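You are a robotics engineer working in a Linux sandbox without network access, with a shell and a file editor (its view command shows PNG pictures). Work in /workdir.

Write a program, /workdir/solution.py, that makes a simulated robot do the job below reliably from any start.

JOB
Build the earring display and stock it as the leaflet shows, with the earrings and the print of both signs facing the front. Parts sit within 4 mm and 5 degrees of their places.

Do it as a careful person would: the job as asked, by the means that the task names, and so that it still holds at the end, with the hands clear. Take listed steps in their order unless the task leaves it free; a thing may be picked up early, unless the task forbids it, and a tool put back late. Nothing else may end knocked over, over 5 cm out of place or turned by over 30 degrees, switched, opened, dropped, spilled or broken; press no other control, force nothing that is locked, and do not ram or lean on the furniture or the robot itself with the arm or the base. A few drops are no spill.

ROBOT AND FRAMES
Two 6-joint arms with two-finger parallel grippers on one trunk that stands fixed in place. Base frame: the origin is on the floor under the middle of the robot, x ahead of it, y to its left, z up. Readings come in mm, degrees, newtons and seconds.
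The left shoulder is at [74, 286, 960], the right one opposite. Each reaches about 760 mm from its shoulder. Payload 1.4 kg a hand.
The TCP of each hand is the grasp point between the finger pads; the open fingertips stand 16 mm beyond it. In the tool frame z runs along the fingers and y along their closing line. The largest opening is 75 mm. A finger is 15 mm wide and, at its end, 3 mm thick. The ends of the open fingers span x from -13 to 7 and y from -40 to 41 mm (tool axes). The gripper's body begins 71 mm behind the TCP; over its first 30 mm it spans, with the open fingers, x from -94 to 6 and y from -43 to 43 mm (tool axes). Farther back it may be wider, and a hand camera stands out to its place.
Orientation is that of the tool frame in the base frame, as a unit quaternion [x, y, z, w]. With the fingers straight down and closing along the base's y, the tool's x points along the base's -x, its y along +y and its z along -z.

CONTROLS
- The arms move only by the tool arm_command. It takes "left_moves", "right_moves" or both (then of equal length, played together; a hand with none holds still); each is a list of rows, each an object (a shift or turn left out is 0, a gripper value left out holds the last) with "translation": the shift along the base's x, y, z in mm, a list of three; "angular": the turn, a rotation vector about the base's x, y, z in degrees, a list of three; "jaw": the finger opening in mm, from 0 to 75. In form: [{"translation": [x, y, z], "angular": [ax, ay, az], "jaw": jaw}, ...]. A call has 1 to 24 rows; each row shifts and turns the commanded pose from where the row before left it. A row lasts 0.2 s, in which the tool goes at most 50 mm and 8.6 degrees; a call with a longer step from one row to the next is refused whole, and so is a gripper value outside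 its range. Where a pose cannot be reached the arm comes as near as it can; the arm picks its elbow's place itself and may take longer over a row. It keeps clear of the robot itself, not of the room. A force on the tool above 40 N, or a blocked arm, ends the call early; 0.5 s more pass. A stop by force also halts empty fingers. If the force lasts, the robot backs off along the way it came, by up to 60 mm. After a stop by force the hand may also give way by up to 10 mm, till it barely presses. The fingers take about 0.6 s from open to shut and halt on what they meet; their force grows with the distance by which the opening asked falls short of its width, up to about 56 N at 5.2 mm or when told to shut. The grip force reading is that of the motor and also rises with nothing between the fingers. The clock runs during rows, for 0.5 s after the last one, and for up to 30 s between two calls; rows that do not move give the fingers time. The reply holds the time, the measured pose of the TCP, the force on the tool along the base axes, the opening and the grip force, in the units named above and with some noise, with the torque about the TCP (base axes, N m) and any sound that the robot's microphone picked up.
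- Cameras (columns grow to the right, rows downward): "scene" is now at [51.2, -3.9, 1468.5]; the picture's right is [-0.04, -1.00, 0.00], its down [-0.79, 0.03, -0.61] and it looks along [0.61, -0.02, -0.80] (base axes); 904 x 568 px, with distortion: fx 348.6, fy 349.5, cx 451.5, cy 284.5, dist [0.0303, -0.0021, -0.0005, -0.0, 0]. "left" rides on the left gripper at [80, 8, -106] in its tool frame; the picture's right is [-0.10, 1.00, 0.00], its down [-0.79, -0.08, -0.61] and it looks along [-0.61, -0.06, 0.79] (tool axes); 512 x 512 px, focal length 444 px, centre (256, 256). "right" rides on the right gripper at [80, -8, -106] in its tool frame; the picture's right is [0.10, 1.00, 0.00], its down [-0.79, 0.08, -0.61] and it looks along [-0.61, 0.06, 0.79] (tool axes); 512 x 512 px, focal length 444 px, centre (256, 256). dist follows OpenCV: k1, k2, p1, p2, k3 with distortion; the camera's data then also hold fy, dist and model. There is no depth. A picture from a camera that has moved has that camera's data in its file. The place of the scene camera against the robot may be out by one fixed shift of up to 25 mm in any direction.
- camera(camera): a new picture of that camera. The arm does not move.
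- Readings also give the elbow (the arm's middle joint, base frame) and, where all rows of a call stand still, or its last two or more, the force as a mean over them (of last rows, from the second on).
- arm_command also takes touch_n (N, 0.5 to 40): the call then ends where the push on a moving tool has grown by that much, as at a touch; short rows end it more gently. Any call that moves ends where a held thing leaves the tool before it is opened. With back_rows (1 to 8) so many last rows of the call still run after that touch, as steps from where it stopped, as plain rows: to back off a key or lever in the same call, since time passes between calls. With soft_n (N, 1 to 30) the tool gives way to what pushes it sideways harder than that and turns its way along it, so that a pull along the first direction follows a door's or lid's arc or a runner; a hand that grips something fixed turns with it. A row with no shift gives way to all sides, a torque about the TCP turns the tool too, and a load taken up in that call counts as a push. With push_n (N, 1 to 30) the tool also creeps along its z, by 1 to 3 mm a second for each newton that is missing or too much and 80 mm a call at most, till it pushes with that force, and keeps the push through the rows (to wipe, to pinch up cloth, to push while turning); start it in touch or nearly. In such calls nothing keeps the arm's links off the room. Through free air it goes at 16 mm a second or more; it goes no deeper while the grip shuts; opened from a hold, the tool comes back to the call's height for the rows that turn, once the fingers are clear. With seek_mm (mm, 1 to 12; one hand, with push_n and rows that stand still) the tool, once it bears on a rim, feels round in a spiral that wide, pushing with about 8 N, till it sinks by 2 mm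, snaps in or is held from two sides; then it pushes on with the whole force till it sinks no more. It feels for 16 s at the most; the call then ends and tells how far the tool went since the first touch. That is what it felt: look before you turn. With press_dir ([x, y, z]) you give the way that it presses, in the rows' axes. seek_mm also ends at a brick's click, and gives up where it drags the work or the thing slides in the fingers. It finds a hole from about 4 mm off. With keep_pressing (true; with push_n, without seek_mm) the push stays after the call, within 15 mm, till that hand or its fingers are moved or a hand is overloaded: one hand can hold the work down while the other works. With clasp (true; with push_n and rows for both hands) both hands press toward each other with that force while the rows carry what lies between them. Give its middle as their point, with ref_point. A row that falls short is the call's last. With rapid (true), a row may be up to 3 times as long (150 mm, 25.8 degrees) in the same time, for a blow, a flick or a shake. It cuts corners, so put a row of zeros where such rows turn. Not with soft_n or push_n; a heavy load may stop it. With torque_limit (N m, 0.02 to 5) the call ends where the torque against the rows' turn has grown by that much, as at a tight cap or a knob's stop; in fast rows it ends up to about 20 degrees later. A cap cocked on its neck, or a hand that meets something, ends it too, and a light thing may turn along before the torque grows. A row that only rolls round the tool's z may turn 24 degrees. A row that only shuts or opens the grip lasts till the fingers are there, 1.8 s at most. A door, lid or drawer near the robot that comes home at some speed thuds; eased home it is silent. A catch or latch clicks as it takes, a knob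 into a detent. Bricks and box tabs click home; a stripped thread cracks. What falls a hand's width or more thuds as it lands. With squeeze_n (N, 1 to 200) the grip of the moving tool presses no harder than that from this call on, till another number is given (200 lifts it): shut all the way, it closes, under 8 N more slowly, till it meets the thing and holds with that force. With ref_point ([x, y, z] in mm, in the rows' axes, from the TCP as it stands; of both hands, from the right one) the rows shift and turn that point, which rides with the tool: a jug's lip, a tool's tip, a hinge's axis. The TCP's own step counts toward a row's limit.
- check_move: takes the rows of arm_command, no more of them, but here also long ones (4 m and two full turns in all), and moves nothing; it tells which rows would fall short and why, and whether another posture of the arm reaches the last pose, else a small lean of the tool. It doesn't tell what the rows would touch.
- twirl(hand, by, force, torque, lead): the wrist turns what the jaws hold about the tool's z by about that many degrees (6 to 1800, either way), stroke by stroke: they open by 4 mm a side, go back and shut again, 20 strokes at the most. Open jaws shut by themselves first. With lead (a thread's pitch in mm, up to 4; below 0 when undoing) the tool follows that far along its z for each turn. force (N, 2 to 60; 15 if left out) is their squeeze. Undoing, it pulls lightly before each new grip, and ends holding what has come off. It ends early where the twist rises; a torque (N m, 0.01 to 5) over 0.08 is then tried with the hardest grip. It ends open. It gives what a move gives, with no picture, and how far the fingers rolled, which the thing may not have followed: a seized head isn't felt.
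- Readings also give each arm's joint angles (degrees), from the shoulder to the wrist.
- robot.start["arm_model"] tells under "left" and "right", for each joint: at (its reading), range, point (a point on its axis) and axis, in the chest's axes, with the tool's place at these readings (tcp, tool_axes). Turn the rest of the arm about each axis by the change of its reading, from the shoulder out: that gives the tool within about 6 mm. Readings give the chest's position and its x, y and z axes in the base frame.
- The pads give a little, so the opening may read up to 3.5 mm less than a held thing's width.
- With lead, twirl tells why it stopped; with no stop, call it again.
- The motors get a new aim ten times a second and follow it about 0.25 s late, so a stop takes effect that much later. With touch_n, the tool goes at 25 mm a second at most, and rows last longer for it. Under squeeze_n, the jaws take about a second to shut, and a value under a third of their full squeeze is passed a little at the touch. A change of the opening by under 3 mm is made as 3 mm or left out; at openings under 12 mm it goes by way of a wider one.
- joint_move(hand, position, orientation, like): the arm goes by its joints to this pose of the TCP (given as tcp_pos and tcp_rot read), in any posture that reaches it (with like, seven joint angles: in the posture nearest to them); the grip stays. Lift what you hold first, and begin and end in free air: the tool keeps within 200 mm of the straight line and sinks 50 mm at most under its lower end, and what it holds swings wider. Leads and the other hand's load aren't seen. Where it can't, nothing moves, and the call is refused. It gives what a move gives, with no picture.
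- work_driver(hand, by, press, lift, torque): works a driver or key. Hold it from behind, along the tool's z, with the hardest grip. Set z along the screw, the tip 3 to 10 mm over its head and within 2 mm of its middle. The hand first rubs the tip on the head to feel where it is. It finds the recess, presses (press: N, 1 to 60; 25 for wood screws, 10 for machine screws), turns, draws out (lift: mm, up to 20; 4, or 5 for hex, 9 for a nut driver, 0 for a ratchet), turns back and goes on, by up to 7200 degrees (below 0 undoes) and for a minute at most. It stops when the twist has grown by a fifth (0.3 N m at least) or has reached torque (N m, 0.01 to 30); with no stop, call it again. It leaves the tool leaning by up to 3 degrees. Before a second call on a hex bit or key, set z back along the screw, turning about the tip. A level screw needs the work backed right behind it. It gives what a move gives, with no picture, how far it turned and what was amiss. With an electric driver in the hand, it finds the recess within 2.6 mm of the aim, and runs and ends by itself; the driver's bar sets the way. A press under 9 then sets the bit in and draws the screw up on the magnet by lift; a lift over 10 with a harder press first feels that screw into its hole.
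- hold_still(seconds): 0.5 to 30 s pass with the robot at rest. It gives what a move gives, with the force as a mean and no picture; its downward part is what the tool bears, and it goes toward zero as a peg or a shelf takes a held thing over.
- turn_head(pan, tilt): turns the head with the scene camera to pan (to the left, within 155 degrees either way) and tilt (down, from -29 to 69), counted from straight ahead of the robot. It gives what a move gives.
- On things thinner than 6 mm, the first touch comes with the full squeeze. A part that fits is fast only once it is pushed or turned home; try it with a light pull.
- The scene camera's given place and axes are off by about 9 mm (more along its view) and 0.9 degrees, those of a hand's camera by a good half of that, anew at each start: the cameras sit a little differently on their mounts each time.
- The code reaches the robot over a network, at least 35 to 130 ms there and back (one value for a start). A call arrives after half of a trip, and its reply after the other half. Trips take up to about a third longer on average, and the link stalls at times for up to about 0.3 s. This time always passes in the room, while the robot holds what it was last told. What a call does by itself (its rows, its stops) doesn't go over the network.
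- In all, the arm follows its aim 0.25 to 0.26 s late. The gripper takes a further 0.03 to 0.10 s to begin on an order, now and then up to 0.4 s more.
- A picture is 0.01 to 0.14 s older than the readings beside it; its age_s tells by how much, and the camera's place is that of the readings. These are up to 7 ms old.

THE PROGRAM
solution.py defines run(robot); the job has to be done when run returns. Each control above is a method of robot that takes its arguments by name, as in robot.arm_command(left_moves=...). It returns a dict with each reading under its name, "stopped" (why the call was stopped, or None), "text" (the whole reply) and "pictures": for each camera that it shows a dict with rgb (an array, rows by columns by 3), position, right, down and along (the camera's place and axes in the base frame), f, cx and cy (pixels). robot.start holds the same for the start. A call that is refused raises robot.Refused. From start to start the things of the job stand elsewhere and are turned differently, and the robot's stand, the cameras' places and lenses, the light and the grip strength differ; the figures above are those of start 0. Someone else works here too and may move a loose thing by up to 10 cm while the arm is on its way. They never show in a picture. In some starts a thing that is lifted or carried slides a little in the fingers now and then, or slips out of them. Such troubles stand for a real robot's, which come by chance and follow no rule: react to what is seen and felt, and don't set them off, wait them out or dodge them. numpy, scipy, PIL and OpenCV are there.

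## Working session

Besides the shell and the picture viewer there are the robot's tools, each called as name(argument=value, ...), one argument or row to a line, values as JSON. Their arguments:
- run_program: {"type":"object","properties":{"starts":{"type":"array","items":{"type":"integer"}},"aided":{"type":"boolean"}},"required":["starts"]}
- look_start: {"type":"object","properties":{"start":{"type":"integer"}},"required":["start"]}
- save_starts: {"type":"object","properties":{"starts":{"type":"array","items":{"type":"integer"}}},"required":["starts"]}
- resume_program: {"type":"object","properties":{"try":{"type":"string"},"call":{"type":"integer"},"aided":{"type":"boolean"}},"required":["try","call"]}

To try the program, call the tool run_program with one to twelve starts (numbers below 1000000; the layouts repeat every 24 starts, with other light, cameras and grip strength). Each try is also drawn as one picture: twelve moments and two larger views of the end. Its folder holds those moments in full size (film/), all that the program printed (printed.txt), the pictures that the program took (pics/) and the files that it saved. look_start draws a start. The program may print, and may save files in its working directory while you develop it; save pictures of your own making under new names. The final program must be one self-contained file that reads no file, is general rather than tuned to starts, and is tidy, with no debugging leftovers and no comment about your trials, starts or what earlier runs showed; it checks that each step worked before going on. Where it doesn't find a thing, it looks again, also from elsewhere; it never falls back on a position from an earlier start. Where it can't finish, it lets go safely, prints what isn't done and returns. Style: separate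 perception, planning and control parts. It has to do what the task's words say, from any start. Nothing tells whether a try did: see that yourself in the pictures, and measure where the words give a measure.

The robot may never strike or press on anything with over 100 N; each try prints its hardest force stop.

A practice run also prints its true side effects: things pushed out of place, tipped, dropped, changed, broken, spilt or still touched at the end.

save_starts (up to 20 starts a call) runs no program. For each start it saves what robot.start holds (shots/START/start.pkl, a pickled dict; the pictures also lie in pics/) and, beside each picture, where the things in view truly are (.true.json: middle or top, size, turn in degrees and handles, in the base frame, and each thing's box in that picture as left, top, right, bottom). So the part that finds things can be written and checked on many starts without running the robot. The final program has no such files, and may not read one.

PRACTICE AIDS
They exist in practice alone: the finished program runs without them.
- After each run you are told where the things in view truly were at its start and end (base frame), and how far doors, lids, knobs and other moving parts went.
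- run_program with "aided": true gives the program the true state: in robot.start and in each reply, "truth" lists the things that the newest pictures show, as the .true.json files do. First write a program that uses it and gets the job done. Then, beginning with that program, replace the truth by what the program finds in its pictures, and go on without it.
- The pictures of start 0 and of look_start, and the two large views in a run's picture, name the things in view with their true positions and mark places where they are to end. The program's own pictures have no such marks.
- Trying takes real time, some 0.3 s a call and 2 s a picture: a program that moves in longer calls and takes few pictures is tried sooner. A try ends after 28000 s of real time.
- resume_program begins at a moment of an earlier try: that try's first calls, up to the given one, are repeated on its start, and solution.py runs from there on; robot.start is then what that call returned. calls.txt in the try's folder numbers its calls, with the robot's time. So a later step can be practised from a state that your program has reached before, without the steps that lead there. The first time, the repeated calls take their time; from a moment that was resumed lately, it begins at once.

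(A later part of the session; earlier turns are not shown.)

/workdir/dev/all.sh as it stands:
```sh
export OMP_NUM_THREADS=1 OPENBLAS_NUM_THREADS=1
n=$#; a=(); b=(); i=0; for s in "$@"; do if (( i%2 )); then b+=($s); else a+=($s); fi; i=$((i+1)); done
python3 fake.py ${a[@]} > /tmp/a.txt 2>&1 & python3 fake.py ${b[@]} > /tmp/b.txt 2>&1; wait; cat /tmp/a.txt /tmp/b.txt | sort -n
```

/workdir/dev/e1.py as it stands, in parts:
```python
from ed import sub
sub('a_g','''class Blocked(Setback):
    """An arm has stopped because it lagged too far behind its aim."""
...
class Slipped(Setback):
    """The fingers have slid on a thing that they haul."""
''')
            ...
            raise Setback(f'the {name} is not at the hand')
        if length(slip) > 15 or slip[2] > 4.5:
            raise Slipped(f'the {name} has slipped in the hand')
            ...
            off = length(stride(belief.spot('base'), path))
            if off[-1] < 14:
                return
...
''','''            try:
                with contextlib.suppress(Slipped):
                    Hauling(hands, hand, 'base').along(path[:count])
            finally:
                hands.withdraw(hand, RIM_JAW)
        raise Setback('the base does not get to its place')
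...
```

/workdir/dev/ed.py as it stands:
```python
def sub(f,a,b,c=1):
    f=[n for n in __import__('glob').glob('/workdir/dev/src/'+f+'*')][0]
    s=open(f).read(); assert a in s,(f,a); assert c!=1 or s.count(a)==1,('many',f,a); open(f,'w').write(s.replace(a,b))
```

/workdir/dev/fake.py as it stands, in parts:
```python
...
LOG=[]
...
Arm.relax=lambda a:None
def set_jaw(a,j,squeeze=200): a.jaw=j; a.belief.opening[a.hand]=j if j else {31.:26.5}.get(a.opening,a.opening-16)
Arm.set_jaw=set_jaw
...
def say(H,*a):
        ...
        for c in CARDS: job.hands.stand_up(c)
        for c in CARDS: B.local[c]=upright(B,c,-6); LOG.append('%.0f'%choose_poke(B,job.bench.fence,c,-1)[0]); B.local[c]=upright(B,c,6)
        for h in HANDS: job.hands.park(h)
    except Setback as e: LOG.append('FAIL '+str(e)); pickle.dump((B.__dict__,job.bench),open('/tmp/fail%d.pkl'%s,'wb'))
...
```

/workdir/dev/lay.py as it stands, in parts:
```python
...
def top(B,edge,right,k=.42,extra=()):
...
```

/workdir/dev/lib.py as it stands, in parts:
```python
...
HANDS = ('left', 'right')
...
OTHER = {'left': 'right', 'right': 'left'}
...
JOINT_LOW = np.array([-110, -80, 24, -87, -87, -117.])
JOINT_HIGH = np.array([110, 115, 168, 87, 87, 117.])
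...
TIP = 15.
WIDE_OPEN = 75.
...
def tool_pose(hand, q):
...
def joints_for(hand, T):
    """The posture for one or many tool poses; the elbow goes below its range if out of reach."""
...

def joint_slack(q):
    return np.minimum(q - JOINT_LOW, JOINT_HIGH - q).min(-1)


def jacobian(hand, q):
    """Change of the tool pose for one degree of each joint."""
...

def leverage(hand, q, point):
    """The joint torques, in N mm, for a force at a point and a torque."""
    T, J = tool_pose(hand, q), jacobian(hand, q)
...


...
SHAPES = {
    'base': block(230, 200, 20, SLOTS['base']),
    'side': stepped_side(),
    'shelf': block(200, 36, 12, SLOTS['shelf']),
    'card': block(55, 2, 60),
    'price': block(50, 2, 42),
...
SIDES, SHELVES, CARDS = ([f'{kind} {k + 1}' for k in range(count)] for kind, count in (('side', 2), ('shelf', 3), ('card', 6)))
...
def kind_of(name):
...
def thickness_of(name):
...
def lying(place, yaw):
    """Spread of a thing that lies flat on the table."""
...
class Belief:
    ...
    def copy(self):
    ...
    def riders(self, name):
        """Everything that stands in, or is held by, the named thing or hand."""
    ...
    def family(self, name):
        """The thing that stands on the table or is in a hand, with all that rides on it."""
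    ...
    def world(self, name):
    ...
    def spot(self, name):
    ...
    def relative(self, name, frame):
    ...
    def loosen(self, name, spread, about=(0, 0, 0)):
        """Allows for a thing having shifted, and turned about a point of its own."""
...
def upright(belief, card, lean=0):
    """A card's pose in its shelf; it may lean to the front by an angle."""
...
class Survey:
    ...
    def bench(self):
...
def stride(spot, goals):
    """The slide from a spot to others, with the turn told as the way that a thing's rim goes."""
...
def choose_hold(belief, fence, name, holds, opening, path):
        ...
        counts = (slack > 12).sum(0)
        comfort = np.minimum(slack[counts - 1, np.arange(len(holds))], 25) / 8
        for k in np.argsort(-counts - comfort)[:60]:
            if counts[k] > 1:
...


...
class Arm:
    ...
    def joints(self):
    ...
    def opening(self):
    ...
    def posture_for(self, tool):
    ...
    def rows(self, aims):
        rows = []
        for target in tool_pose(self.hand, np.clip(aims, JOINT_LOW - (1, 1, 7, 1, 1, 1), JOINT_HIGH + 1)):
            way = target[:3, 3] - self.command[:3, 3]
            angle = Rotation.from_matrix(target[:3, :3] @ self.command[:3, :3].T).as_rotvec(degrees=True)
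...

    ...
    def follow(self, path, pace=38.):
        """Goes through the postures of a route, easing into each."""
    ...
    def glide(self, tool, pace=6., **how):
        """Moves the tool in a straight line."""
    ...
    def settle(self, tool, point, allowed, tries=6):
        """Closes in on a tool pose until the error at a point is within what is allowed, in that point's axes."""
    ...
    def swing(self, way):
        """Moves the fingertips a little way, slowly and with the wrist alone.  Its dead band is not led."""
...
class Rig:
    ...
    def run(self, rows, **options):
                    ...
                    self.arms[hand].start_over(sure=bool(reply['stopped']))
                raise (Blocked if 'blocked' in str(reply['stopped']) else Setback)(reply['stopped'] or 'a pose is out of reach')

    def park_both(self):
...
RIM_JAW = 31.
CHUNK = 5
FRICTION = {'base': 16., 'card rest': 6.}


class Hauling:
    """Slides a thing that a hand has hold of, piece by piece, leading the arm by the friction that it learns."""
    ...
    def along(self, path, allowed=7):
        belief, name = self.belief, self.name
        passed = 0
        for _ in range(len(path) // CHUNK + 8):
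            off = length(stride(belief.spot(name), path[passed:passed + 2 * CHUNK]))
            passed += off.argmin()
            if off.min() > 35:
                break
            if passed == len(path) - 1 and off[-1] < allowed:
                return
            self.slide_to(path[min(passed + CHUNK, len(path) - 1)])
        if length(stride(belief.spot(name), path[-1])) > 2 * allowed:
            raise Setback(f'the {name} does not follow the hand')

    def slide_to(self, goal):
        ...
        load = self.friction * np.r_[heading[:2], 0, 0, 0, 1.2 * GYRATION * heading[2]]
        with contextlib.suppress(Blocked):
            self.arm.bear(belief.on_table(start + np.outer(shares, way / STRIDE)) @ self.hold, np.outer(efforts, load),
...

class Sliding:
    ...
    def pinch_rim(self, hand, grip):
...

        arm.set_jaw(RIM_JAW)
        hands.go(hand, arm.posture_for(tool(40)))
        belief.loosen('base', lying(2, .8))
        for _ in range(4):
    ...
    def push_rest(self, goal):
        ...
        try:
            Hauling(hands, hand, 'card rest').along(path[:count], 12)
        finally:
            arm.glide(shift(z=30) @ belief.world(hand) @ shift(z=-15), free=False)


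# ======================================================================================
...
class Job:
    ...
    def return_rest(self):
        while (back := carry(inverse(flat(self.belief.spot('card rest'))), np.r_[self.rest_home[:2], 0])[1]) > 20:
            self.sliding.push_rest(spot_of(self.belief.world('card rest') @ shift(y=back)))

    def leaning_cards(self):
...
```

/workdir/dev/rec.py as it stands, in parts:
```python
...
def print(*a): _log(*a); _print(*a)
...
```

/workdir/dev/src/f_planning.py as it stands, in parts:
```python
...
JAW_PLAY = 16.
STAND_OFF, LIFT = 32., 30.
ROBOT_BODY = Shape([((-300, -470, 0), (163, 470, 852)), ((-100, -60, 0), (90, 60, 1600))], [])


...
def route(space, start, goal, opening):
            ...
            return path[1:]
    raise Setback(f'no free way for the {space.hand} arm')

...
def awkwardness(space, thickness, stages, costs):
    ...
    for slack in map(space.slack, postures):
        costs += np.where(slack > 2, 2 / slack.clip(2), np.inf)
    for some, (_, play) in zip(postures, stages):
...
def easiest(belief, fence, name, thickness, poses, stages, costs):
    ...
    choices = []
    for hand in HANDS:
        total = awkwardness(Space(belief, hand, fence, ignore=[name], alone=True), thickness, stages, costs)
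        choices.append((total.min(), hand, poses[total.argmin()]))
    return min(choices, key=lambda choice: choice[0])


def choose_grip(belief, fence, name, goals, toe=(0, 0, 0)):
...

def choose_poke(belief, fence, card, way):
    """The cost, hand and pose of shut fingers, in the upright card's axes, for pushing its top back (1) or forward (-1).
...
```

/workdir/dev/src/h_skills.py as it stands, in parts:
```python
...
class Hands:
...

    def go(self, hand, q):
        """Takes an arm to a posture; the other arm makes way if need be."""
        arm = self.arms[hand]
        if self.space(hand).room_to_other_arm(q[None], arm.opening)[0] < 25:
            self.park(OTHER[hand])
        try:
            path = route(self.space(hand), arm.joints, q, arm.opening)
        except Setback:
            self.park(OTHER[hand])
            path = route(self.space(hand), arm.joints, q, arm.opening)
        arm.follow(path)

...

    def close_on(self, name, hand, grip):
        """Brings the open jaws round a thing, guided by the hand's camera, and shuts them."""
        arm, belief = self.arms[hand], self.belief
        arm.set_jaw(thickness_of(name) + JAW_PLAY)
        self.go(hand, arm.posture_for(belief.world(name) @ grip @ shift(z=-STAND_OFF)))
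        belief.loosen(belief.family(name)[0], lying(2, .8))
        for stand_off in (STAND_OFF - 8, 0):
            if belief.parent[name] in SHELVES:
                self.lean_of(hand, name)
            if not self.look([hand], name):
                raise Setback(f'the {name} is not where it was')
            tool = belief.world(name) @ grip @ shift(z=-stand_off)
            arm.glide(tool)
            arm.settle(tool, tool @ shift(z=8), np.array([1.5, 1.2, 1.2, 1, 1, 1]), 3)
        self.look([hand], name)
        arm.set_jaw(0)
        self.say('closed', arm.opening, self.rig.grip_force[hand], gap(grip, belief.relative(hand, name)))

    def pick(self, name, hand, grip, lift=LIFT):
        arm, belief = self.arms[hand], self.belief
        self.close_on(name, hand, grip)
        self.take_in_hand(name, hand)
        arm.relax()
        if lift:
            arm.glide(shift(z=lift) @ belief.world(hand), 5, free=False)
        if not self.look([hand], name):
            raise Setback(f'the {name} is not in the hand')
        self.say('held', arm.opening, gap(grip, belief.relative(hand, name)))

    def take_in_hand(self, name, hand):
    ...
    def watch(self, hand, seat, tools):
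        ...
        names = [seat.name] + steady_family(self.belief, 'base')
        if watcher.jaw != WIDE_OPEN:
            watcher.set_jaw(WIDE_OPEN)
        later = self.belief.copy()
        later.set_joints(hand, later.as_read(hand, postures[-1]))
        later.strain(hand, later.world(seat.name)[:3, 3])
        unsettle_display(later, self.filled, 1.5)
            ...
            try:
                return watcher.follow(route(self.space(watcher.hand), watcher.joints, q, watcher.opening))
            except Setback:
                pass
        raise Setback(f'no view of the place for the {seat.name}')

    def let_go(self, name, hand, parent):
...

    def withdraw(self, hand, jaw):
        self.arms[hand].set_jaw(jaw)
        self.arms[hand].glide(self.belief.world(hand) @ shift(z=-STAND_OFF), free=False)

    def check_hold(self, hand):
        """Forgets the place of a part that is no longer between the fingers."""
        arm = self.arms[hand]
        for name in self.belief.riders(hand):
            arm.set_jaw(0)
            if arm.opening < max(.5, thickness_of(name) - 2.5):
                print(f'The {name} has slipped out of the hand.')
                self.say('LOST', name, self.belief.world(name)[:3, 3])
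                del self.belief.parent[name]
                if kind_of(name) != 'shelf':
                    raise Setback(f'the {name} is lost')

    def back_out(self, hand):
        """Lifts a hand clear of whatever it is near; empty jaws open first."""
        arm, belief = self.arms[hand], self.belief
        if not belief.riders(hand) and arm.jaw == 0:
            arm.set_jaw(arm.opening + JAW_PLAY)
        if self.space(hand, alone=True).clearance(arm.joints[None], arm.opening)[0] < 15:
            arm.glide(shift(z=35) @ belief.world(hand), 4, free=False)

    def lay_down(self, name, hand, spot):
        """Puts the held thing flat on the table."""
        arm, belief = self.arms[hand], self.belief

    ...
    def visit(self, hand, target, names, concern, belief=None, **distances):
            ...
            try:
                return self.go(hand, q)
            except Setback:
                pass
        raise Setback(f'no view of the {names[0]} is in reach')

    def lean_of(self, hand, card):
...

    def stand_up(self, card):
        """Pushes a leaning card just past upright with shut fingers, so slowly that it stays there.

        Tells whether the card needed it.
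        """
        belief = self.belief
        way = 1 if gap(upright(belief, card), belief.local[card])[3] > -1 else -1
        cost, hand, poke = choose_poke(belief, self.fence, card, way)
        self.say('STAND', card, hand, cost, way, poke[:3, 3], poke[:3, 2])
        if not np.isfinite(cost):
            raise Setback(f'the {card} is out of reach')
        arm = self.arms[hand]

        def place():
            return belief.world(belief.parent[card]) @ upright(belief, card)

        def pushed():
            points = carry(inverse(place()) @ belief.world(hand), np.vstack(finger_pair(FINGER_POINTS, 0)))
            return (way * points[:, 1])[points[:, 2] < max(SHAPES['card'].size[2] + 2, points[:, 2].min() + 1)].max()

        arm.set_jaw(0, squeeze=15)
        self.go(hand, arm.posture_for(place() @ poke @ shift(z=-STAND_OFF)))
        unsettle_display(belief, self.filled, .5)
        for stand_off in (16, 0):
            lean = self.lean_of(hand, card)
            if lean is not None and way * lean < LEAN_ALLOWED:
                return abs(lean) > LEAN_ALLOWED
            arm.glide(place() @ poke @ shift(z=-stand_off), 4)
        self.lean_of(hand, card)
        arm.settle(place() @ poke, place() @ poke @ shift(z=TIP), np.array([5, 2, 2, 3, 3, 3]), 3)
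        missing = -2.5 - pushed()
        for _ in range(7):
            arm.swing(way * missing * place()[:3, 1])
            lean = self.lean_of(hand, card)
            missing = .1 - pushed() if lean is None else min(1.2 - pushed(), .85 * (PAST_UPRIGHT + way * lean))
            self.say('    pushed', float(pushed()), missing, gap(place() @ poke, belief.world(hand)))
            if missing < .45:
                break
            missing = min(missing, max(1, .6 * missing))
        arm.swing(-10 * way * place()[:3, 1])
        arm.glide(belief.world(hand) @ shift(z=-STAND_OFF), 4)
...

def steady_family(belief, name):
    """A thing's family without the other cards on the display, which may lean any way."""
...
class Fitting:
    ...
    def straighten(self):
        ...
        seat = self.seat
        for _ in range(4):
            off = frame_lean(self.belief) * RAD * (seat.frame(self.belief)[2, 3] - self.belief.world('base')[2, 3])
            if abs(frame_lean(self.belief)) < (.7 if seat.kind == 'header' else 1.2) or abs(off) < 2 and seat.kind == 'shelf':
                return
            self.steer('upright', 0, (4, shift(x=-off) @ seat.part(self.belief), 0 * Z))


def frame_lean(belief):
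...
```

```bash
cd /workdir/dev; cat > e2.py <<'EOF'
from ed import sub
import re
sub('b_m','''def joint_slack(q):
    return np.minimum(q - JOINT_LOW, JOINT_HIGH - q).min(-1)
''','''def joint_slack(q):
    """Degrees to the nearest limit; the last ones of the elbow add little reach and count less."""
    bent = q[..., 2] - JOINT_LOW[2]
    return np.minimum(np.minimum(q - JOINT_LOW, JOINT_HIGH - q).min(-1), bent * (bent.clip(0) + 20) / 100)
''')
sub('b_m','''def leverage(hand, q, point):
''','''def within_limits(hand, q, low, high):
    """The posture between limits that comes nearest to the tool pose of another; the tool rather leans than falls short."""
    tool, weights = tool_pose(hand, q), np.array([1, 1, 1, 1.5, 1.5, 1.5])
    free = np.ones(6, bool)
    while not ((q >= low) & (q <= high)).all():
        free &= (q > low) & (q < high)
        q = q.clip(low, high)
        for _ in range(2):
            J = (jacobian(hand, q) * weights[:, None])[:, free]
            q[free] += np.linalg.solve(J.T @ J + .1 * np.eye(free.sum()), J.T @ (gap(tool_pose(hand, q), tool) * weights))
    return q


def leverage(hand, q, point):
''')
sub('g_c','''        for target in tool_pose(self.hand, np.clip(aims, JOINT_LOW - (1, 1, 7, 1, 1, 1), JOINT_HIGH + 1)):
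''','''        for aim in aims:
            target = tool_pose(self.hand, within_limits(self.hand, aim, JOINT_LOW - (1, 1, 4, 1, 1, 1), JOINT_HIGH + 1))
''')
sub('g_c','''                raise (Blocked if 'blocked' in str(reply['stopped']) else Setback)(reply['stopped'] or 'a pose is out of reach')
''','''                why = reply['stopped'] or 'a pose is out of reach'
                raise (Blocked if 'blocked' in why else Slipped if 'left the tool' in why else Setback)(why)
''')
sub('a_g','The fingers have slid on a thing that they haul.','A thing has slid in the fingers, or out of them.')
sub('f_p',"np.where(slack > 2, 2 / slack.clip(2), np.inf)","np.where(slack > 1.5, 3 / slack.clip(1.5), np.inf)")
s=open('src/f_planning.py').read()
s=s[:s.index('def choose_poke')]+'''def choose_play(space, thickness, tool):
    """How much wider than a thing the jaws open, to have about as much room outside as inside."""
    postures = joints_for(space.hand, np.array([tool @ shift(z=-back) for back in (7, 20, STAND_OFF)]))
    return max(JAW_PLAY + np.arange(0, 17, 4), key=lambda play: min(play / 2, space.clearance(postures, thickness + play).min()))


def way_out(space, tool, opening):
    """Where to draw the hand back to, in the plane of its pads: clear of all things, and along its fingers if that will do."""
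    angles, ways = grid(range(-60, 61, 20), (STAND_OFF, 1.5 * STAND_OFF)).T
    steps = -np.c_[np.sin(angles * RAD), 0 * angles, np.cos(angles * RAD)] * ways[:, None]
    tools = np.array([[tool @ pose(share * step) for share in (.25, .5, .75, 1)] for step in steps])
    postures = joints_for(space.hand, tools)
    merit = space.clearance(postures.reshape(-1, 6), opening).reshape(-1, 4).clip(max=6).sum(1)
    merit += space.clearance(postures[:, -1], 0).clip(max=12) + 2 * space.slack(postures).min(1).clip(max=1)
    return tools[(merit - np.abs(angles) / 15 - ways / 12).argmax(), -1]


def choose_fork(belief, fence, card):
    """The cost, hand and pose, in the upright card's axes, of open fingers that straddle its top.

    Under the header the hand has to lean to the front.
    """
    point = Z * (SHAPES['card'].size[2] - FORK_DEPTH)
    cases = grid(range(-40, 41, 8), (1, -1), range(0, 21, 4))
    poses = np.array([turn_about(point + Z * FORK_DEPTH / 2, X, lean) @ pinch(point, tilt, Y, flip) for tilt, flip, lean in cases])
    here = belief.world(belief.parent[card]) @ upright(belief, card)
    stages = [(shift(z=height) @ here @ poses, 0) for height in (0, STAND_OFF)]
    return easiest(belief, fence, card, FORK_OPEN, poses, stages, np.abs(cases[:, 0]) / 20 + cases[:, 2] / 20)
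'''
open('src/f_planning.py','w').write(s)
sub('f_p',"STAND_OFF, LIFT = 32., 30.\n","STAND_OFF, LIFT = 32., 30.\nFORK_OPEN, FORK_SHUT, FORK_DEPTH = 27., 4.5, 9.\n")
sub('h_s','''    def go(self, hand, q):
        """Takes an arm to a posture; the other arm makes way if need be."""
        arm = self.arms[hand]
''','''    def go(self, hand, q, jaw=None):
        """Takes an arm to a posture, to stand there with a given opening; the other arm makes way if need be."""
        arm = self.arms[hand]
        if jaw is not None and jaw < arm.jaw:
            self.back_out(hand)
            arm.set_jaw(jaw, squeeze=15)
''')
sub('h_s','''            path = route(self.space(hand), arm.joints, q, arm.opening)
        arm.follow(path)
''','''            path = route(self.space(hand), arm.joints, q, arm.opening)
        arm.follow(path)
        if jaw not in (None, arm.jaw):
            arm.set_jaw(jaw)
''')
s=open('src/h_skills.py').read()
a,b=s.index('    def close_on('),s.index('    def pick(')
s=s[:a]+'''    def close_on(self, name, hand, grip):
        """Brings the open jaws round a thing, guided by the hand's camera, and shuts them."""
        arm, belief = self.arms[hand], self.belief
        jaw = thickness_of(name) + choose_play(self.space(hand, ignore=[name], alone=True), thickness_of(name), belief.world(name) @ grip)
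        self.go(hand, arm.posture_for(belief.world(name) @ grip @ shift(z=-STAND_OFF)), jaw)
        for _ in range(3):
            belief.loosen(belief.family(name)[0], lying(2, .8))
            for stand_off in (STAND_OFF - 8, 0):
                if belief.parent[name] in SHELVES:
                    self.lean_of(hand, name)
                if not self.look([hand], name):
                    raise Setback(f'the {name} is not where it was')
                tool = belief.world(name) @ grip @ shift(z=-stand_off)
                arm.glide(tool)
                if gap(tool, belief.world(hand))[2] > -9:
                    arm.settle(tool, tool @ shift(z=8), np.array([1.5, 1.2, 1.2, 1, 1, 1]), 3)
            self.look([hand], name)
            self.say('close', jaw, gap(grip, belief.relative(hand, name)))
            if gap(grip, belief.relative(hand, name))[2] > -4 and self.grips(hand, name):
                return
            self.withdraw(hand, jaw)
        raise Setback(f'the fingers do not get round the {name}')

    def grips(self, hand, name):
        """Shuts the jaws and tells whether the thing is between them."""
        self.arms[hand].set_jaw(0)
        return max(.5, thickness_of(name) - 2.5) < self.arms[hand].opening < thickness_of(name) + 1.5

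'''+s[b:]
a,b=s.index('    def withdraw('),s.index('    def lay_down(')
s=s[:a]+'''    def withdraw(self, hand, jaw):
        arm = self.arms[hand]
        if jaw != arm.jaw:
            arm.set_jaw(jaw)
        arm.glide(way_out(self.space(hand), self.belief.world(hand), jaw), free=False)

    def check_hold(self, hand):
        """Forgets the place of a part that is no longer between the fingers."""
        for name in self.belief.riders(hand):
            if not self.grips(hand, name):
                print(f'The {name} has slipped out of the hand.')
                self.say('LOST', name, self.belief.world(name)[:3, 3])
                del self.belief.parent[name]
                if kind_of(name) != 'shelf':
                    raise Setback(f'the {name} is lost')

    def back_out(self, hand):
        """Takes a hand clear of whatever it is near; empty jaws open first."""
        arm, belief = self.arms[hand], self.belief
        for _ in range(2):
            if self.space(hand, alone=True).clearance(arm.joints[None], 0)[0] > 9:
                return
            if belief.riders(hand):
                return arm.glide(shift(z=35) @ belief.world(hand), 4, free=False)
            self.withdraw(hand, arm.jaw or arm.opening + JAW_PLAY)

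'''+s[b:]
a,b=s.index('    def stand_up('),s.index('def steady_family(')
s=s[:a]+'''    def stand_up(self, card):
        """Stands a leaning card up between half-shut fingers, with no touch on the display.  Tells whether it needed that."""
        belief = self.belief
        cost, hand, fork = choose_fork(belief, self.fence, card)
        self.say('STAND', card, hand, cost, fork[:3, 3], fork[:3, 2])
        if not np.isfinite(cost):
            raise Setback(f'the {card} is out of reach')
        arm = self.arms[hand]

        def place():
            return belief.world(belief.parent[card]) @ upright(belief, card)

        def come_to(tool, allowed):
            arm.glide(tool, 4)
            arm.settle(tool, tool @ shift(z=TIP), np.array([4, allowed, 1.5, 3, 3, 2]), 4)
            self.say('      at', gap(tool @ shift(z=TIP), belief.world(hand) @ shift(z=TIP)))

        self.go(hand, arm.posture_for(shift(z=STAND_OFF) @ place() @ fork), FORK_OPEN)
        unsettle_display(belief, self.filled, .5)
        for height in (FORK_DEPTH + 5, 0):
            lean = self.lean_of(hand, card)
            if lean is not None and abs(lean) < LEAN_ALLOWED:
                return False
            come_to(shift(z=height) @ place() @ fork, 2)
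        for _ in range(4):
            lean = self.lean_of(hand, card) or 0
            if 0 < abs(lean) < LEAN_ALLOWED:
                break
            come_to(place() @ shift(y=FORK_PAST * np.sign(lean)) @ fork, .7)
            arm.set_jaw(FORK_SHUT + FORK_DEPTH * abs(fork[2, 1]), squeeze=5)
            self.say('      shut', arm.opening)
            for _ in range(3):
                lean = self.lean_of(hand, card)
                if lean is None or abs(lean) < 2.2:
                    break
                arm.swing(.7 * lean * place()[:3, 1])
            arm.set_jaw(FORK_OPEN)
            self.say('      open')
        arm.glide(shift(z=STAND_OFF) @ belief.world(hand), 4)
        return True


LEAN_ALLOWED, FORK_PAST = 3.9, .6


'''+s[b:]
open('src/h_skills.py','w').write(s)
sub('h_s','''        if watcher.jaw != WIDE_OPEN:
            watcher.set_jaw(WIDE_OPEN)
        later = self.belief.copy()
''','''        later = self.belief.copy()
        later.opening[watcher.hand] = WIDE_OPEN
''')
sub('h_s','''            try:
                return watcher.follow(route(self.space(watcher.hand), watcher.joints, q, watcher.opening))
            except Setback:
                pass
''','''            with contextlib.suppress(NoWay):
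                watcher.follow(route(self.space(watcher.hand), watcher.joints, q, watcher.opening))
                return watcher.jaw == WIDE_OPEN or watcher.set_jaw(WIDE_OPEN)
''')
sub('h_s','''            try:
                return self.go(hand, q)
            except Setback:
                pass
''','''            with contextlib.suppress(NoWay):
                return self.go(hand, q)
''')
sub('h_s','''        except Setback:
            self.park(OTHER[hand])''','''        except NoWay:
            self.park(OTHER[hand])''')
sub('f_p',"raise Setback(f'no free way","raise NoWay(f'no free way")
sub('a_g','''class Blocked(''','''class NoWay(Setback):
    """No free way was found for an arm."""


class Blocked(''')
# sliding
sub('i_s','''        arm.set_jaw(RIM_JAW)
        hands.go(hand, arm.posture_for(tool(40)))
''','''        hands.go(hand, arm.posture_for(tool(40)), RIM_JAW)
''')
sub('i_s','''        arm.set_jaw(0, squeeze=15)
        hands.go(hand, arm.posture_for(belief.world('card rest') @ shift(0, -12, 30) @ hold))
''','''        hands.go(hand, arm.posture_for(belief.world('card rest') @ shift(0, -12, 30) @ hold), 0)
''')
sub('i_s','''        try:
            Hauling(hands, hand, 'card rest').along(path[:count], 12)
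        finally:
            arm.glide(shift(z=30) @ belief.world(hand) @ shift(z=-15), free=False)
''','''        with contextlib.suppress(Slipped):
            Hauling(hands, hand, 'card rest').along(path[:count], 12)
        arm.glide(shift(z=30) @ belief.world(hand) @ shift(z=-15), free=False)
''')
sub('i_s',"with contextlib.suppress(Blocked):","with contextlib.suppress(Blocked, Slipped):")
sub('i_s',"slip[2] > 4.5:","slip[2] > CLIMB[name]:")
sub('i_s',"FRICTION = {'base': 16., 'card rest': 6.}\n","FRICTION = {'base': 17., 'card rest': 6.}\nCLIMB = {'base': 4.5, 'card rest': 8.}\n")
sub('i_s','''        passed = 0
        for _ in range(len(path) // CHUNK + 8):
''','''        passed, stalls = 0, 0
        for _ in range(len(path) // CHUNK + 8):
''')
sub('i_s','''            if off.min() > 35:
                break
''','''            if off.min() > 35 or stalls > 1:
                break
''')
sub('i_s','''            self.slide_to(path[min(passed + CHUNK, len(path) - 1)])
        if length(stride(belief.spot(name), path[-1])) > 2 * allowed:
            raise Setback(f'the {name} does not follow the hand')
''','''            before = belief.spot(name)
            self.slide_to(path[min(passed + CHUNK, len(path) - 1)])
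            stalls += length(stride(before, belief.spot(name))) < 3
        if length(stride(belief.spot(name), path[-1])) > 3 * allowed:
            raise Slipped(f'the {name} does not follow the hand')
''')
sub('i_s',"if off[-1] < 14:","if off[-1] < 21:")
sub('f_w',"comfort = np.minimum(slack[counts - 1, np.arange(len(holds))], 25) / 8\n","""last = counts - 1, np.arange(len(holds))
        comfort = np.minimum(slack[last], 25) / 8 + np.minimum(room_to_body(hand, postures[last], opening), 130) / 25
""")
sub('j_j','''        while (back := carry(inverse(flat(self.belief.spot('card rest'))), np.r_[self.rest_home[:2], 0])[1]) > 20:
            self.sliding.push_rest(spot_of(self.belief.world('card rest') @ shift(y=back)))
''','''        for _ in range(4):
            back = carry(inverse(flat(self.belief.spot('card rest'))), np.r_[self.rest_home[:2], 0])[1]
            if back < 20:
                return
            self.sliding.push_rest(spot_of(self.belief.world('card rest') @ shift(y=back)))
        raise Setback('the card rest does not go back')
''')
sub('j_j','''        for hand in HANDS:
            self.hands.check_hold(hand)
            self.hands.back_out(hand)
''','''        for hand in HANDS:
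            self.hands.check_hold(hand)
            if self.rig.arms[hand].jaw == 0 and not self.belief.riders(hand):
                self.rig.arms[hand].set_jaw(self.rig.arms[hand].opening + JAW_PLAY)
            self.hands.back_out(hand)
''')
sub('h_s',"self.withdraw(hand, arm.jaw or arm.opening + JAW_PLAY)","self.withdraw(hand, arm.jaw)")
s=open('fake.py').read()
s=s.replace("        for c in CARDS: B.local[c]=upright(B,c,-6); LOG.append('%.0f'%choose_poke(B,job.bench.fence,c,-1)[0]); B.local[c]=upright(B,c,6)\n","")
s=s.replace("def set_jaw(a,j,squeeze=200): a.jaw=j; a.belief.opening[a.hand]=j if j else {31.:26.5}.get(a.opening,a.opening-16)","""def set_jaw(a,j,squeeze=200): a.jaw=j; a.belief.opening[a.hand]=j if j else {31.:26.5}.get(a.opening,0)
def grips(H,h,n): H.arms[h].jaw=0; H.belief.opening[h]=thickness_of(n); return True
Hands.grips=grips""")
open('fake.py','w').write(s)
EOF
python3 e2.py; python3 build.py dv.py rec.py; bash all.sh 2 5 8 13 0 1 2>&1 | tail -20
```

```text
0 [430 -70 -90] PARK RIMr32 si:l7 si:l4 sh:l5 sh:l5 sh:l8 ca:r5 ca:r5 ca:r3 ca:r5 ca:r3 Dca:r1 ca:r3 pr:r3 he:r10 PUSHr13 Sca:r2 Sca:r2 Sca:r1 Sca:r1 Sca:r1 Sca:r1 t66
1 [430 -40 -90] PARK RIMr32 si:l4 si:l3 sh:l4 sh:l5 sh:r5 ca:r5 ca:r5 ca:r4 ca:r6 ca:r4 Dca:r1 ca:r3 pr:r3 he:r9 PUSHr18 Sca:r2 Sca:r2 Sca:r1 Sca:r1 Sca:l1 Sca:r2 t62
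2 [430  35 -93] PARK RIMl41 RIMl18 RIMl21 si:l4 si:l4 sh:l7 sh:l4 sh:l5 ca:r6 ca:r6 ca:r4 Dca:r1 STAGE ca:r3 ca:l3 ca:r3 ca:r4 pr:r3 he:r8 PUSHr11 Sca:l2 Sca:l2 Sca:l2 Sca:l1 Sca:l1 Sca:l1 t67
5 [385  50 270] PARK PARK RIMl56 si:l3 si:l2 sh:l4 sh:l4 sh:r5 ca:r4 ca:r5 ca:r3 ca:r4 ca:r3 Dca:r1 ca:r3 pr:r3 he:r6 PUSHr15 Sca:l2 Sca:l2 Sca:l1 Sca:l1 Sca:l1 Sca:l1 t71
8 [430  50 -96] PARK PARK RIMl27 si:l4 si:l5 sh:l5 sh:l5 sh:l6 ca:r5 ca:r6 ca:r5 Dca:r1 STAGE ca:r3 ca:l4 ca:r3 ca:r4 pr:r3 he:r7 PUSHr15 Sca:l2 Sca:l2 Sca:l1 Sca:l1 Sca:l1 Sca:l1 t69
13 [385 -25 -99] PARK PARK RIMl19 si:l3 si:l3 sh:l4 sh:l4 sh:l5 ca:r4 ca:r4 ca:r3 ca:r4 ca:r2 Dca:r1 ca:r3 pr:r3 he:r6 PUSHr9 Sca:l2 Sca:r2 Sca:r1 Sca:r1 Sca:l1 Sca:l1 t80
```

run_program(
  starts=[50,27,31],
  aided=true,
)

```text
start 50: the program ran to its end; ended at 2524 s after 1934 calls; force stops 0; side effects: none; picture: runs/028_start50/film.png
truly, at the start (base frame, mm): display base middle [637.0, 60.0, 750.0], turned 107.0 degrees; stepped side middle [698.0, 326.0, 851.0], turned -93.0 degrees; stepped side middle [693.0, 246.0, 851.0], turned -93.0 degrees; display shelf middle [447.0, 363.0, 746.0], turned -90.0 degrees; display shelf middle [648.0, 431.0, 746.0], turned 160.0 degrees; display shelf middle [469.0, 74.0, 746.0], turned -89.0 degrees; pink earring card middle [494.0, -245.0, 774.0], turned -92.0 degrees; teal earring card middle [427.0, -155.0, 774.0], turned -92.0 degrees; white earring card middle [490.0, -331.0, 774.0], turned -92.0 degrees; pink earring card middle [420.0, -329.0, 774.0], turned -92.0 degrees; teal earring card middle [497.0, -158.0, 774.0], turned -92.0 degrees; white earring card middle [424.0, -242.0, 774.0], turned -92.0 degrees; header sign middle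 [635.0, -250.0, 766.0], turned -92.0 degrees; price sign middle [565.0, -247.0, 765.0], turned -92.0 degrees; floor fan vanes middle [537.0, -616.0, 990.0], turned to 0.0 degrees (shut 0.0, open 180.0); card rest middle [530.0, -246.0, 749.0], turned -92.0 degrees
truly, at the end (base frame, mm): display base middle [425.0, 37.0, 750.0], turned -93.0 degrees; stepped side middle [447.0, 121.0, 855.0], turned -93.0 degrees; stepped side middle [438.0, -49.0, 855.0], turned -93.0 degrees; display shelf middle [475.0, 34.0, 870.0], turned 87.0 degrees; display shelf middle [392.0, 39.0, 786.0], turned 87.0 degrees; display shelf middle [434.0, 37.0, 828.0], turned -93.0 degrees; pink earring card middle [392.0, 75.0, 813.0], turned -93.0 degrees; teal earring card middle [475.0, 71.0, 897.0], turned -93.0 degrees; white earring card middle [434.0, 75.0, 855.0], turned -93.0 degrees; pink earring card middle [427.0, 1.0, 855.0], turned -93.0 degrees; teal earring card middle [388.0, 2.0, 813.0], turned -93.0 degrees; white earring card middle [471.0, -3.0, 897.0], turned -93.0 degrees; header sign middle [505.0, 32.0, 958.0], turned -93.0 degrees; price sign middle [346.0, 41.0, 769.0], turned -93.0 degrees; floor fan vanes middle [537.0, -616.0, 990.0], turned to 0.0 degrees (shut 0.0, open 180.0); candle lid middle [500.0, 585.0, 748.0], turned -90.0 degrees
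truly, parts that move: floor fan vanes turns from 0 (shut) to 180 (open) degrees: 0 at the start, 0 to 0 on the way, 0 at the end
Setback: the base is not where it was.
Setback: some cards keep leaning.
Setback: some cards keep leaning.
The display is not finished: some cards keep leaning.

start 27: the program ran to its end; ended at 1895 s after 1427 calls; force stops 0; side effects: none; picture: runs/028_start27/film.png
truly, at the start (base frame, mm): display base middle [666.0, -39.0, 750.0], turned 88.0 degrees; stepped side middle [650.0, 225.0, 851.0], turned -89.0 degrees; stepped side middle [652.0, 145.0, 851.0], turned -89.0 degrees; display shelf middle [491.0, 283.0, 746.0], turned -76.0 degrees; display shelf middle [506.0, -35.0, 746.0], turned -92.0 degrees; display shelf middle [433.0, -50.0, 746.0], turned -95.0 degrees; pink earring card middle [494.0, -328.0, 774.0], turned -90.0 degrees; teal earring card middle [425.0, -241.0, 774.0], turned -90.0 degrees; white earring card middle [494.0, -415.0, 774.0], turned -90.0 degrees; pink earring card middle [424.0, -415.0, 774.0], turned -90.0 degrees; teal earring card middle [495.0, -241.0, 774.0], turned -90.0 degrees; white earring card middle [424.0, -328.0, 774.0], turned -90.0 degrees; header sign middle [636.0, -329.0, 766.0], turned -90.0 degrees; price sign middle [566.0, -329.0, 765.0], turned -90.0 degrees; floor fan vanes middle [537.0, -716.0, 990.0], turned to 0.0 degrees (shut 0.0, open 180.0)
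truly, at the end (base frame, mm): display base middle [432.0, -45.0, 750.0], turned -92.0 degrees; stepped side middle [451.0, 40.0, 855.0], turned -92.0 degrees; stepped side middle [446.0, -130.0, 855.0], turned -92.0 degrees; display shelf middle [439.0, -45.0, 828.0], turned -92.0 degrees; display shelf middle [397.0, -44.0, 786.0], turned -92.0 degrees; display shelf middle [481.0, -46.0, 870.0], turned 88.0 degrees; pink earring card middle [397.0, -7.0, 813.0], turned -92.0 degrees; teal earring card middle [482.0, -10.0, 897.0], turned -92.0 degrees; white earring card middle [439.0, -9.0, 855.0], turned -92.0 degrees; pink earring card middle [438.0, -83.0, 855.0], turned -92.0 degrees; teal earring card middle [393.0, -81.0, 813.0], turned -92.0 degrees; white earring card middle [478.0, -84.0, 897.0], turned -92.0 degrees; header sign middle [511.0, -47.0, 958.0], turned -92.0 degrees; price sign middle [352.0, -42.0, 769.0], turned -92.0 degrees; candle lid middle [500.0, 485.0, 748.0], turned -90.0 degrees; candle lid middle [500.0, 570.0, 748.0], turned -90.0 degrees
truly, parts that move: floor fan vanes turns from 0 (shut) to 180 (open) degrees: 0 at the start, 0 to 0 on the way, 0 at the end
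Setback: the base is not at the hand.
Setback: the base is not at the hand.
Setback: the base is not at the hand.

start 31: the program ran to its end; ended at 2119 s after 1488 calls; force stops 0; side effects: none; picture: runs/028_start31/film.png
truly, at the start (base frame, mm): display base middle [574.0, -43.0, 750.0], turned 19.0 degrees; stepped side middle [612.0, 254.0, 851.0], turned -79.0 degrees; stepped side middle [627.0, 175.0, 851.0], turned -79.0 degrees; display shelf middle [384.0, 217.0, 746.0], turned -97.0 degrees; display shelf middle [474.0, 218.0, 746.0], turned -88.0 degrees; display shelf middle [374.0, -56.0, 746.0], turned -93.0 degrees; pink earring card middle [508.0, -333.0, 774.0], turned -86.0 degrees; teal earring card middle [433.0, -251.0, 774.0], turned -86.0 degrees; white earring card middle [514.0, -420.0, 774.0], turned -86.0 degrees; pink earring card middle [444.0, -424.0, 774.0], turned -86.0 degrees; teal earring card middle [503.0, -246.0, 774.0], turned -86.0 degrees; white earring card middle [439.0, -338.0, 774.0], turned -86.0 degrees; header sign middle [650.0, -324.0, 766.0], turned -86.0 degrees; price sign middle [580.0, -329.0, 765.0], turned -86.0 degrees; floor fan vanes middle [487.0, -716.0, 990.0], turned to 0.0 degrees (shut 0.0, open 180.0)
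truly, at the end (base frame, mm): display base middle [386.0, -33.0, 750.0], turned -92.0 degrees; stepped side middle [407.0, 51.0, 855.0], turned -92.0 degrees; stepped side middle [400.0, -119.0, 855.0], turned -92.0 degrees; display shelf middle [435.0, -35.0, 870.0], turned -93.0 degrees; display shelf middle [352.0, -32.0, 786.0], turned -92.0 degrees; display shelf middle [394.0, -34.0, 828.0], turned -93.0 degrees; pink earring card middle [351.0, 5.0, 813.0], turned -92.0 degrees; teal earring card middle [435.0, 2.0, 897.0], turned -93.0 degrees; white earring card middle [394.0, 3.0, 855.0], turned -93.0 degrees; pink earring card middle [391.0, -71.0, 855.0], turned -92.0 degrees; teal earring card middle [350.0, -69.0, 813.0], turned -92.0 degrees; white earring card middle [431.0, -72.0, 897.0], turned -93.0 degrees; header sign middle [465.0, -36.0, 958.0], turned -92.0 degrees; price sign middle [306.0, -30.0, 769.0], turned -93.0 degrees; candle lid middle [450.0, 485.0, 748.0], turned -90.0 degrees; candle lid middle [450.0, 570.0, 748.0], turned -90.0 degrees
truly, parts that move: floor fan vanes turns from 0 (shut) to 180 (open) degrees: 0 at the start, 0 to 0 on the way, 0 at the end
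Setback: the shelf 2 is not where it was.
Setback: some cards keep leaning.
```

```bash
cd /workdir; for r in 50 27 31; do grep -n "LEANS" runs/028_start$r/say.txt | cut -c1-150; echo; done; awk '/LEANS/{c++} c==1' runs/028_start50/say.txt | cut -c1-130 | head -120
```

```text
197:746 LEANS [4.9, 5.1, 5.3, 5.3, 5.1, 5.1] ['/6', '/6', '/6', '/6', '/6', '/6']
335:955 LEANS [-4.9, -4.8, -5.2, 1.6, 1.4, -5.2] ['/6', '/6', '/6', '/1', '/1', '/6']
399:1044 LEANS [-4.9, -4.8, 6.1, 6.2, 1.7, -2.5] ['/6', '/6', '/6', '/6', '/1', '/3']
448:1115 LEANS [-4.7, 6.9, -2.6, 3.2, 1.2, -4.4] ['/6', '/6', '/4', '/2', '/0', '/6']
475:1158 LEANS [-4.9, -3.4, -4.4, 3.2, 1.2, 1.9] ['/6', '/5', '/4', '/2', '/0', '/1']
512:1212 LEANS [5.5, -4.6, -1.2, 6.5, 1.2, 7.1] ['/6', '/6', '/3', '/6', '/0', '/6']
601:1344 LEANS [-4.6, 7.2, -3.1, -2.1, 1.4, 2.2] ['/6', '/6', '/4', '/3', '/0', '/2']
644:1414 LEANS [3.2, -4.3, -6.1, 5.9, 0.1, 6.0] ['/1', '/6', '/6', '/6', '/0', '/6']
715:1518 LEANS [1.7, 7.0, -4.8, 0.6, 1.0, 2.8] ['/0', '/6', '/6', '/0', '/0', '/1']
756:1575 LEANS [-4.5, -1.4, -4.2, 5.9, 0.1, 3.6] ['/6', '/3', '/6', '/6', '/0', '/2']
839:1696 LEANS [1.3, 6.8, -4.6, 0.8, -0.8, 3.6] ['/0', '/6', '/6', '/1', '/0', '/2']
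886:1769 LEANS [1.7, 1.8, -4.0, -0.7, -0.8, 7.5] ['/0', '/0', '/6', '/0', '/0', '/6']
929:1825 LEANS [1.9, 1.7, -6.6, 0.6, -0.1, -0.6] ['/0', '/0', '/6', '/0', '/0', '/0']
941:1845 LEANS [2.0, 2.0, 5.4, 0.6, 0.6, 5.3] ['/0', '/0', '/6', '/0', '/0', '/6']

225:852 LEANS [5.7, 5.7, 6.0, 7.1, 7.1, 6.0] ['/6', '/6', '/6', '/6', '/6', '/6']
346:1051 LEANS [-5.2, -4.8, -4.7, 6.2, 1.6, -4.7] ['/6', '/6', '/6', '/6', '/1', '/6']
450:1207 LEANS [6.7, 2.2, -5.1, 3.5, 1.3, 6.1] ['/6', '/0', '/6', '/2', '/0', '/6']
510:1311 LEANS [-4.8, 1.5, 4.6, 3.8, 1.4, -6.6] ['/6', '/0', '/6', '/2', '/0', '/6']
569:1403 LEANS [-2.3, 1.3, 6.2, 3.7, 1.4, 0.1] ['/3', '/0', '/6', '/2', '/0', '/0']
582:1421 LEANS [-2.4, 1.4, -1.8, 4.6, 1.3, 1.5] ['/3', '/0', '/2', '/2', '/0', '/0']

188:755 LEANS [5.2, 5.3, 5.3, 6.4, -4.9, 5.3] ['/6', '/6', '/6', '/6', '/6', '/6']
305:927 LEANS [1.6, 6.3, -4.1, 5.4, 5.6, -4.1] ['/0', '/6', '/6', '/6', '/6', '/6']
401:1069 LEANS [1.4, 1.3, -6.3, -2.2, 6.5, -0.3] ['/0', '/0', '/6', '/3', '/6', '/0']
454:1148 LEANS [1.6, 5.7, 1.3, -6.1, 5.8, None] ['/0', '/0', '/1', '/6', '/6', '/6']
538:1265 LEANS [1.8, 0.6, 2.0, 6.0, 6.0, -4.3] ['/0', '/0', '/0', '/6', '/6', '/6']
603:1364 LEANS [1.5, 1.4, 1.2, 6.2, 6.2, 2.1] ['/0', '/0', '/0', '/6', '/6', '/0']
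652:1435 LEANS [1.7, 1.6, 1.3, -2.3, 6.6, 2.2] ['/0', '/0', '/0', '/3', '/6', '/0']
679:1483 LEANS [1.9, 2.4, 1.6, -2.8, 2.0, 2.2] ['/0', '/0', '/0', '/3', '/1', '/0']

746 LEANS [4.9, 5.1, 5.3, 5.3, 5.1, 5.1] ['/6', '/6', '/6', '/6', '/6', '/6']
746 STAND card 2 left 2.25 [-2.1,-3.8,66.] [0.1,0.3,-0.9]
749       lean card 2 5.34 T[468,-3,897]/-93/6
754       at [3.1,-3.3,3.7,0.2,0.7,0.2]
755       lean card 2 7.23 T[468,-3,897]/-93/6
758       at [-0.4,0.,0.3,0.,0.1,0.3]
759       lean card 2 7.26 T[468,-3,897]/-93/6
764       at [-0.1,-1.2,-1.,0.3,-0.6,-0.3]
765       shut 8.10
766       lean card 2 1.73 T[470,-3,897]/-93/0
767       open
768       lean card 2 7.25 T[468,-3,897]/-93/6
771       at [-0.3,0.5,-0.,-0.1,-0.3,-0.3]
772       shut 8.10
773       lean card 2 None T[471,-3,897]/-93/2
774       open
775       lean card 2 -4.09 T[473,-3,897]/-93/6
779       at [-1.1,0.6,0.,-0.2,-0.1,-0.1]
780       shut 8.20
781       lean card 2 None T[471,-3,897]/-93/0
782       open
783       lean card 2 7.06 T[468,-3,897]/-93/6
785       at [-1.3,0.3,-0.8,-0.3,-0.5,0.2]
786       shut 8.50
787       lean card 2 -4.27 T[473,-3,897]/-93/6
789       lean card 2 None T[473,-3,897]/-93/6
790       open
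791 STAND card 1 left 1.91 [0.,-3.6,65.4] [0.,0.3,-0.9]
793       lean card 1 7.06 T[472,71,897]/-93/6
794       at [-0.9,1.5,-0.8,-0.1,-0.,-0.]
795       lean card 1 6.93 T[472,71,897]/-93/6
799       at [-1.9,1.4,-1.4,-0.1,-0.8,0.1]
800       lean card 1 7.11 T[472,71,897]/-93/6
802       at [1.6,0.3,-0.8,0.2,0.1,-0.2]
803       shut 8.50
804       lean card 1 2.25 T[476,71,897]/-93/0
806       lean card 1 1.37 T[476,71,897]/-93/1
807       open
808       lean card 1 7.40 T[473,71,897]/-93/6
811       at [0.3,0.1,-0.4,0.,-0.,-0.1]
812       shut 8.10
813       lean card 1 -3.46 T[478,71,897]/-93/6
815       lean card 1 -3.85 T[478,71,897]/-93/6
817       lean card 1 -3.10 T[478,71,897]/-93/6
819       open
820       lean card 1 -3.43 T[478,71,897]/-93/6
821 STAND card 3 left 1.65 [0.,-2.9,65.6] [0.,0.3,-1.]
823       lean card 3 6.39 T[426,1,855]/-93/6
827       at [2.1,-0.4,0.1,-0.3,0.3,0.4]
828       lean card 3 7.08 T[426,1,855]/-93/6
830       at [-0.4,1.3,-0.3,-0.2,-0.,-0.]
831       lean card 3 7.28 T[426,1,855]/-93/6
834       at [-1.9,0.2,0.3,-0.1,-0.1,0.1]
835       shut 6.20
836       lean card 3 -1.97 T[431,0,855]/-93/4
837       open
838       lean card 3 -3.20 T[432,0,855]/-93/6
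839 STAND card 6 left 1.55 [0.,-1.5,65.9] [0.,0.1,-1.]
841       lean card 6 7.18 T[431,74,855]/-93/6
843       at [-2.1,0.4,-1.2,0.1,-0.4,0.2]
844       lean card 6 7.13 T[431,74,855]/-93/6
845       at [-0.1,0.9,1.4,-0.,0.2,-0.3]
846       lean card 6 7.02 T[431,74,855]/-93/6
850       at [-0.7,-0.2,-0.5,0.2,-0.2,-0.6]
851       shut 6.60
852       lean card 6 3.52 T[432,74,855]/-93/2
854       lean card 6 3.13 T[432,74,855]/-93/2
856       lean card 6 2.97 T[433,74,855]/-93/2
858       open
859       lean card 6 6.84 T[431,74,855]/-93/6
863       at [0.6,-0.5,-1.,-0.1,-0.,0.]
864       shut 5.30
865       lean card 6 2.18 T[433,74,855]/-93/1
866       open
867       lean card 6 6.75 T[431,74,855]/-93/6
870       at [-0.4,0.5,0.5,-0.3,-0.1,0.1]
871       shut 6.50
872       lean card 6 -4.94 T[436,74,855]/-93/6
874       lean card 6 -4.91 T[436,74,855]/-93/6
876       lean card 6 2.73 T[432,74,855]/-93/2
878       open
879       lean card 6 6.73 T[431,74,855]/-93/6
880       at [-0.5,0.1,0.5,-0.2,-0.,0.1]
881       shut 7.00
882       lean card 6 2.72 T[432,74,855]/-93/2
884       lean card 6 -2.41 T[435,74,855]/-93/3
886       lean card 6 -2.63 T[435,74,855]/-93/3
888       open
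889 STAND card 4 left 1.17 [0.,-0.7,66.] [0.,0.1,-1.]
891       lean card 4 6.38 T[384,1,813]/-93/6
892       at [0.2,0.6,0.,-0.3,0.2,-0.3]
893       lean card 4 6.31 T[384,1,813]/-93/6
894       at [-0.4,-1.,0.4,0.2,-0.2,0.]
895       lean card 4 6.31 T[384,1,813]/-93/6
897       at [-0.4,0.4,-0.5,0.3,-0.1,0.3]
898       shut 6.10
899       lean card 4 -2.97 T[389,1,813]/-93/4
901       lean card 4 -2.80 T[389,1,813]/-93/4
903       lean card 4 3.11 T[386,1,813]/-93/2
905       open
906       lean card 4 -6.19 T[390,1,813]/-93/6
911       at [-1.9,1.5,-0.7,-0.5,-0.4,-0.5]
912       shut 6.10
913       lean card 4 -0.01 T[386,1,813]/-93/0
914       open
915       lean card 4 -5.21 T[390,1,813]/-93/6
916       at [0.2,-0.3,0.,-0.1,-0.,-0.2]
917       shut 6.20
918       lean card 4 3.39 T[386,1,813]/-93/3
920       lean card 4 3.36 T[386,1,813]/-93/3
922       lean card 4 -0.30 T[387,1,813]/-93/0
923       open
924       lean card 4 6.01 T[384,1,813]/-93/6
926       at [-1.6,0.3,1.,-0.1,-0.2,0.3]
927       shut 4.90
928       lean card 4 1.94 T[387,1,813]/-94/1
929       open
930 STAND card 5 left 0.91 [0.,0.,66.] [0.,0.,-1.]
932       lean card 5 -6.00 T[395,75,813]/-93/6
933       at [1.2,1.3,0.2,-0.1,0.1,-0.1]
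```

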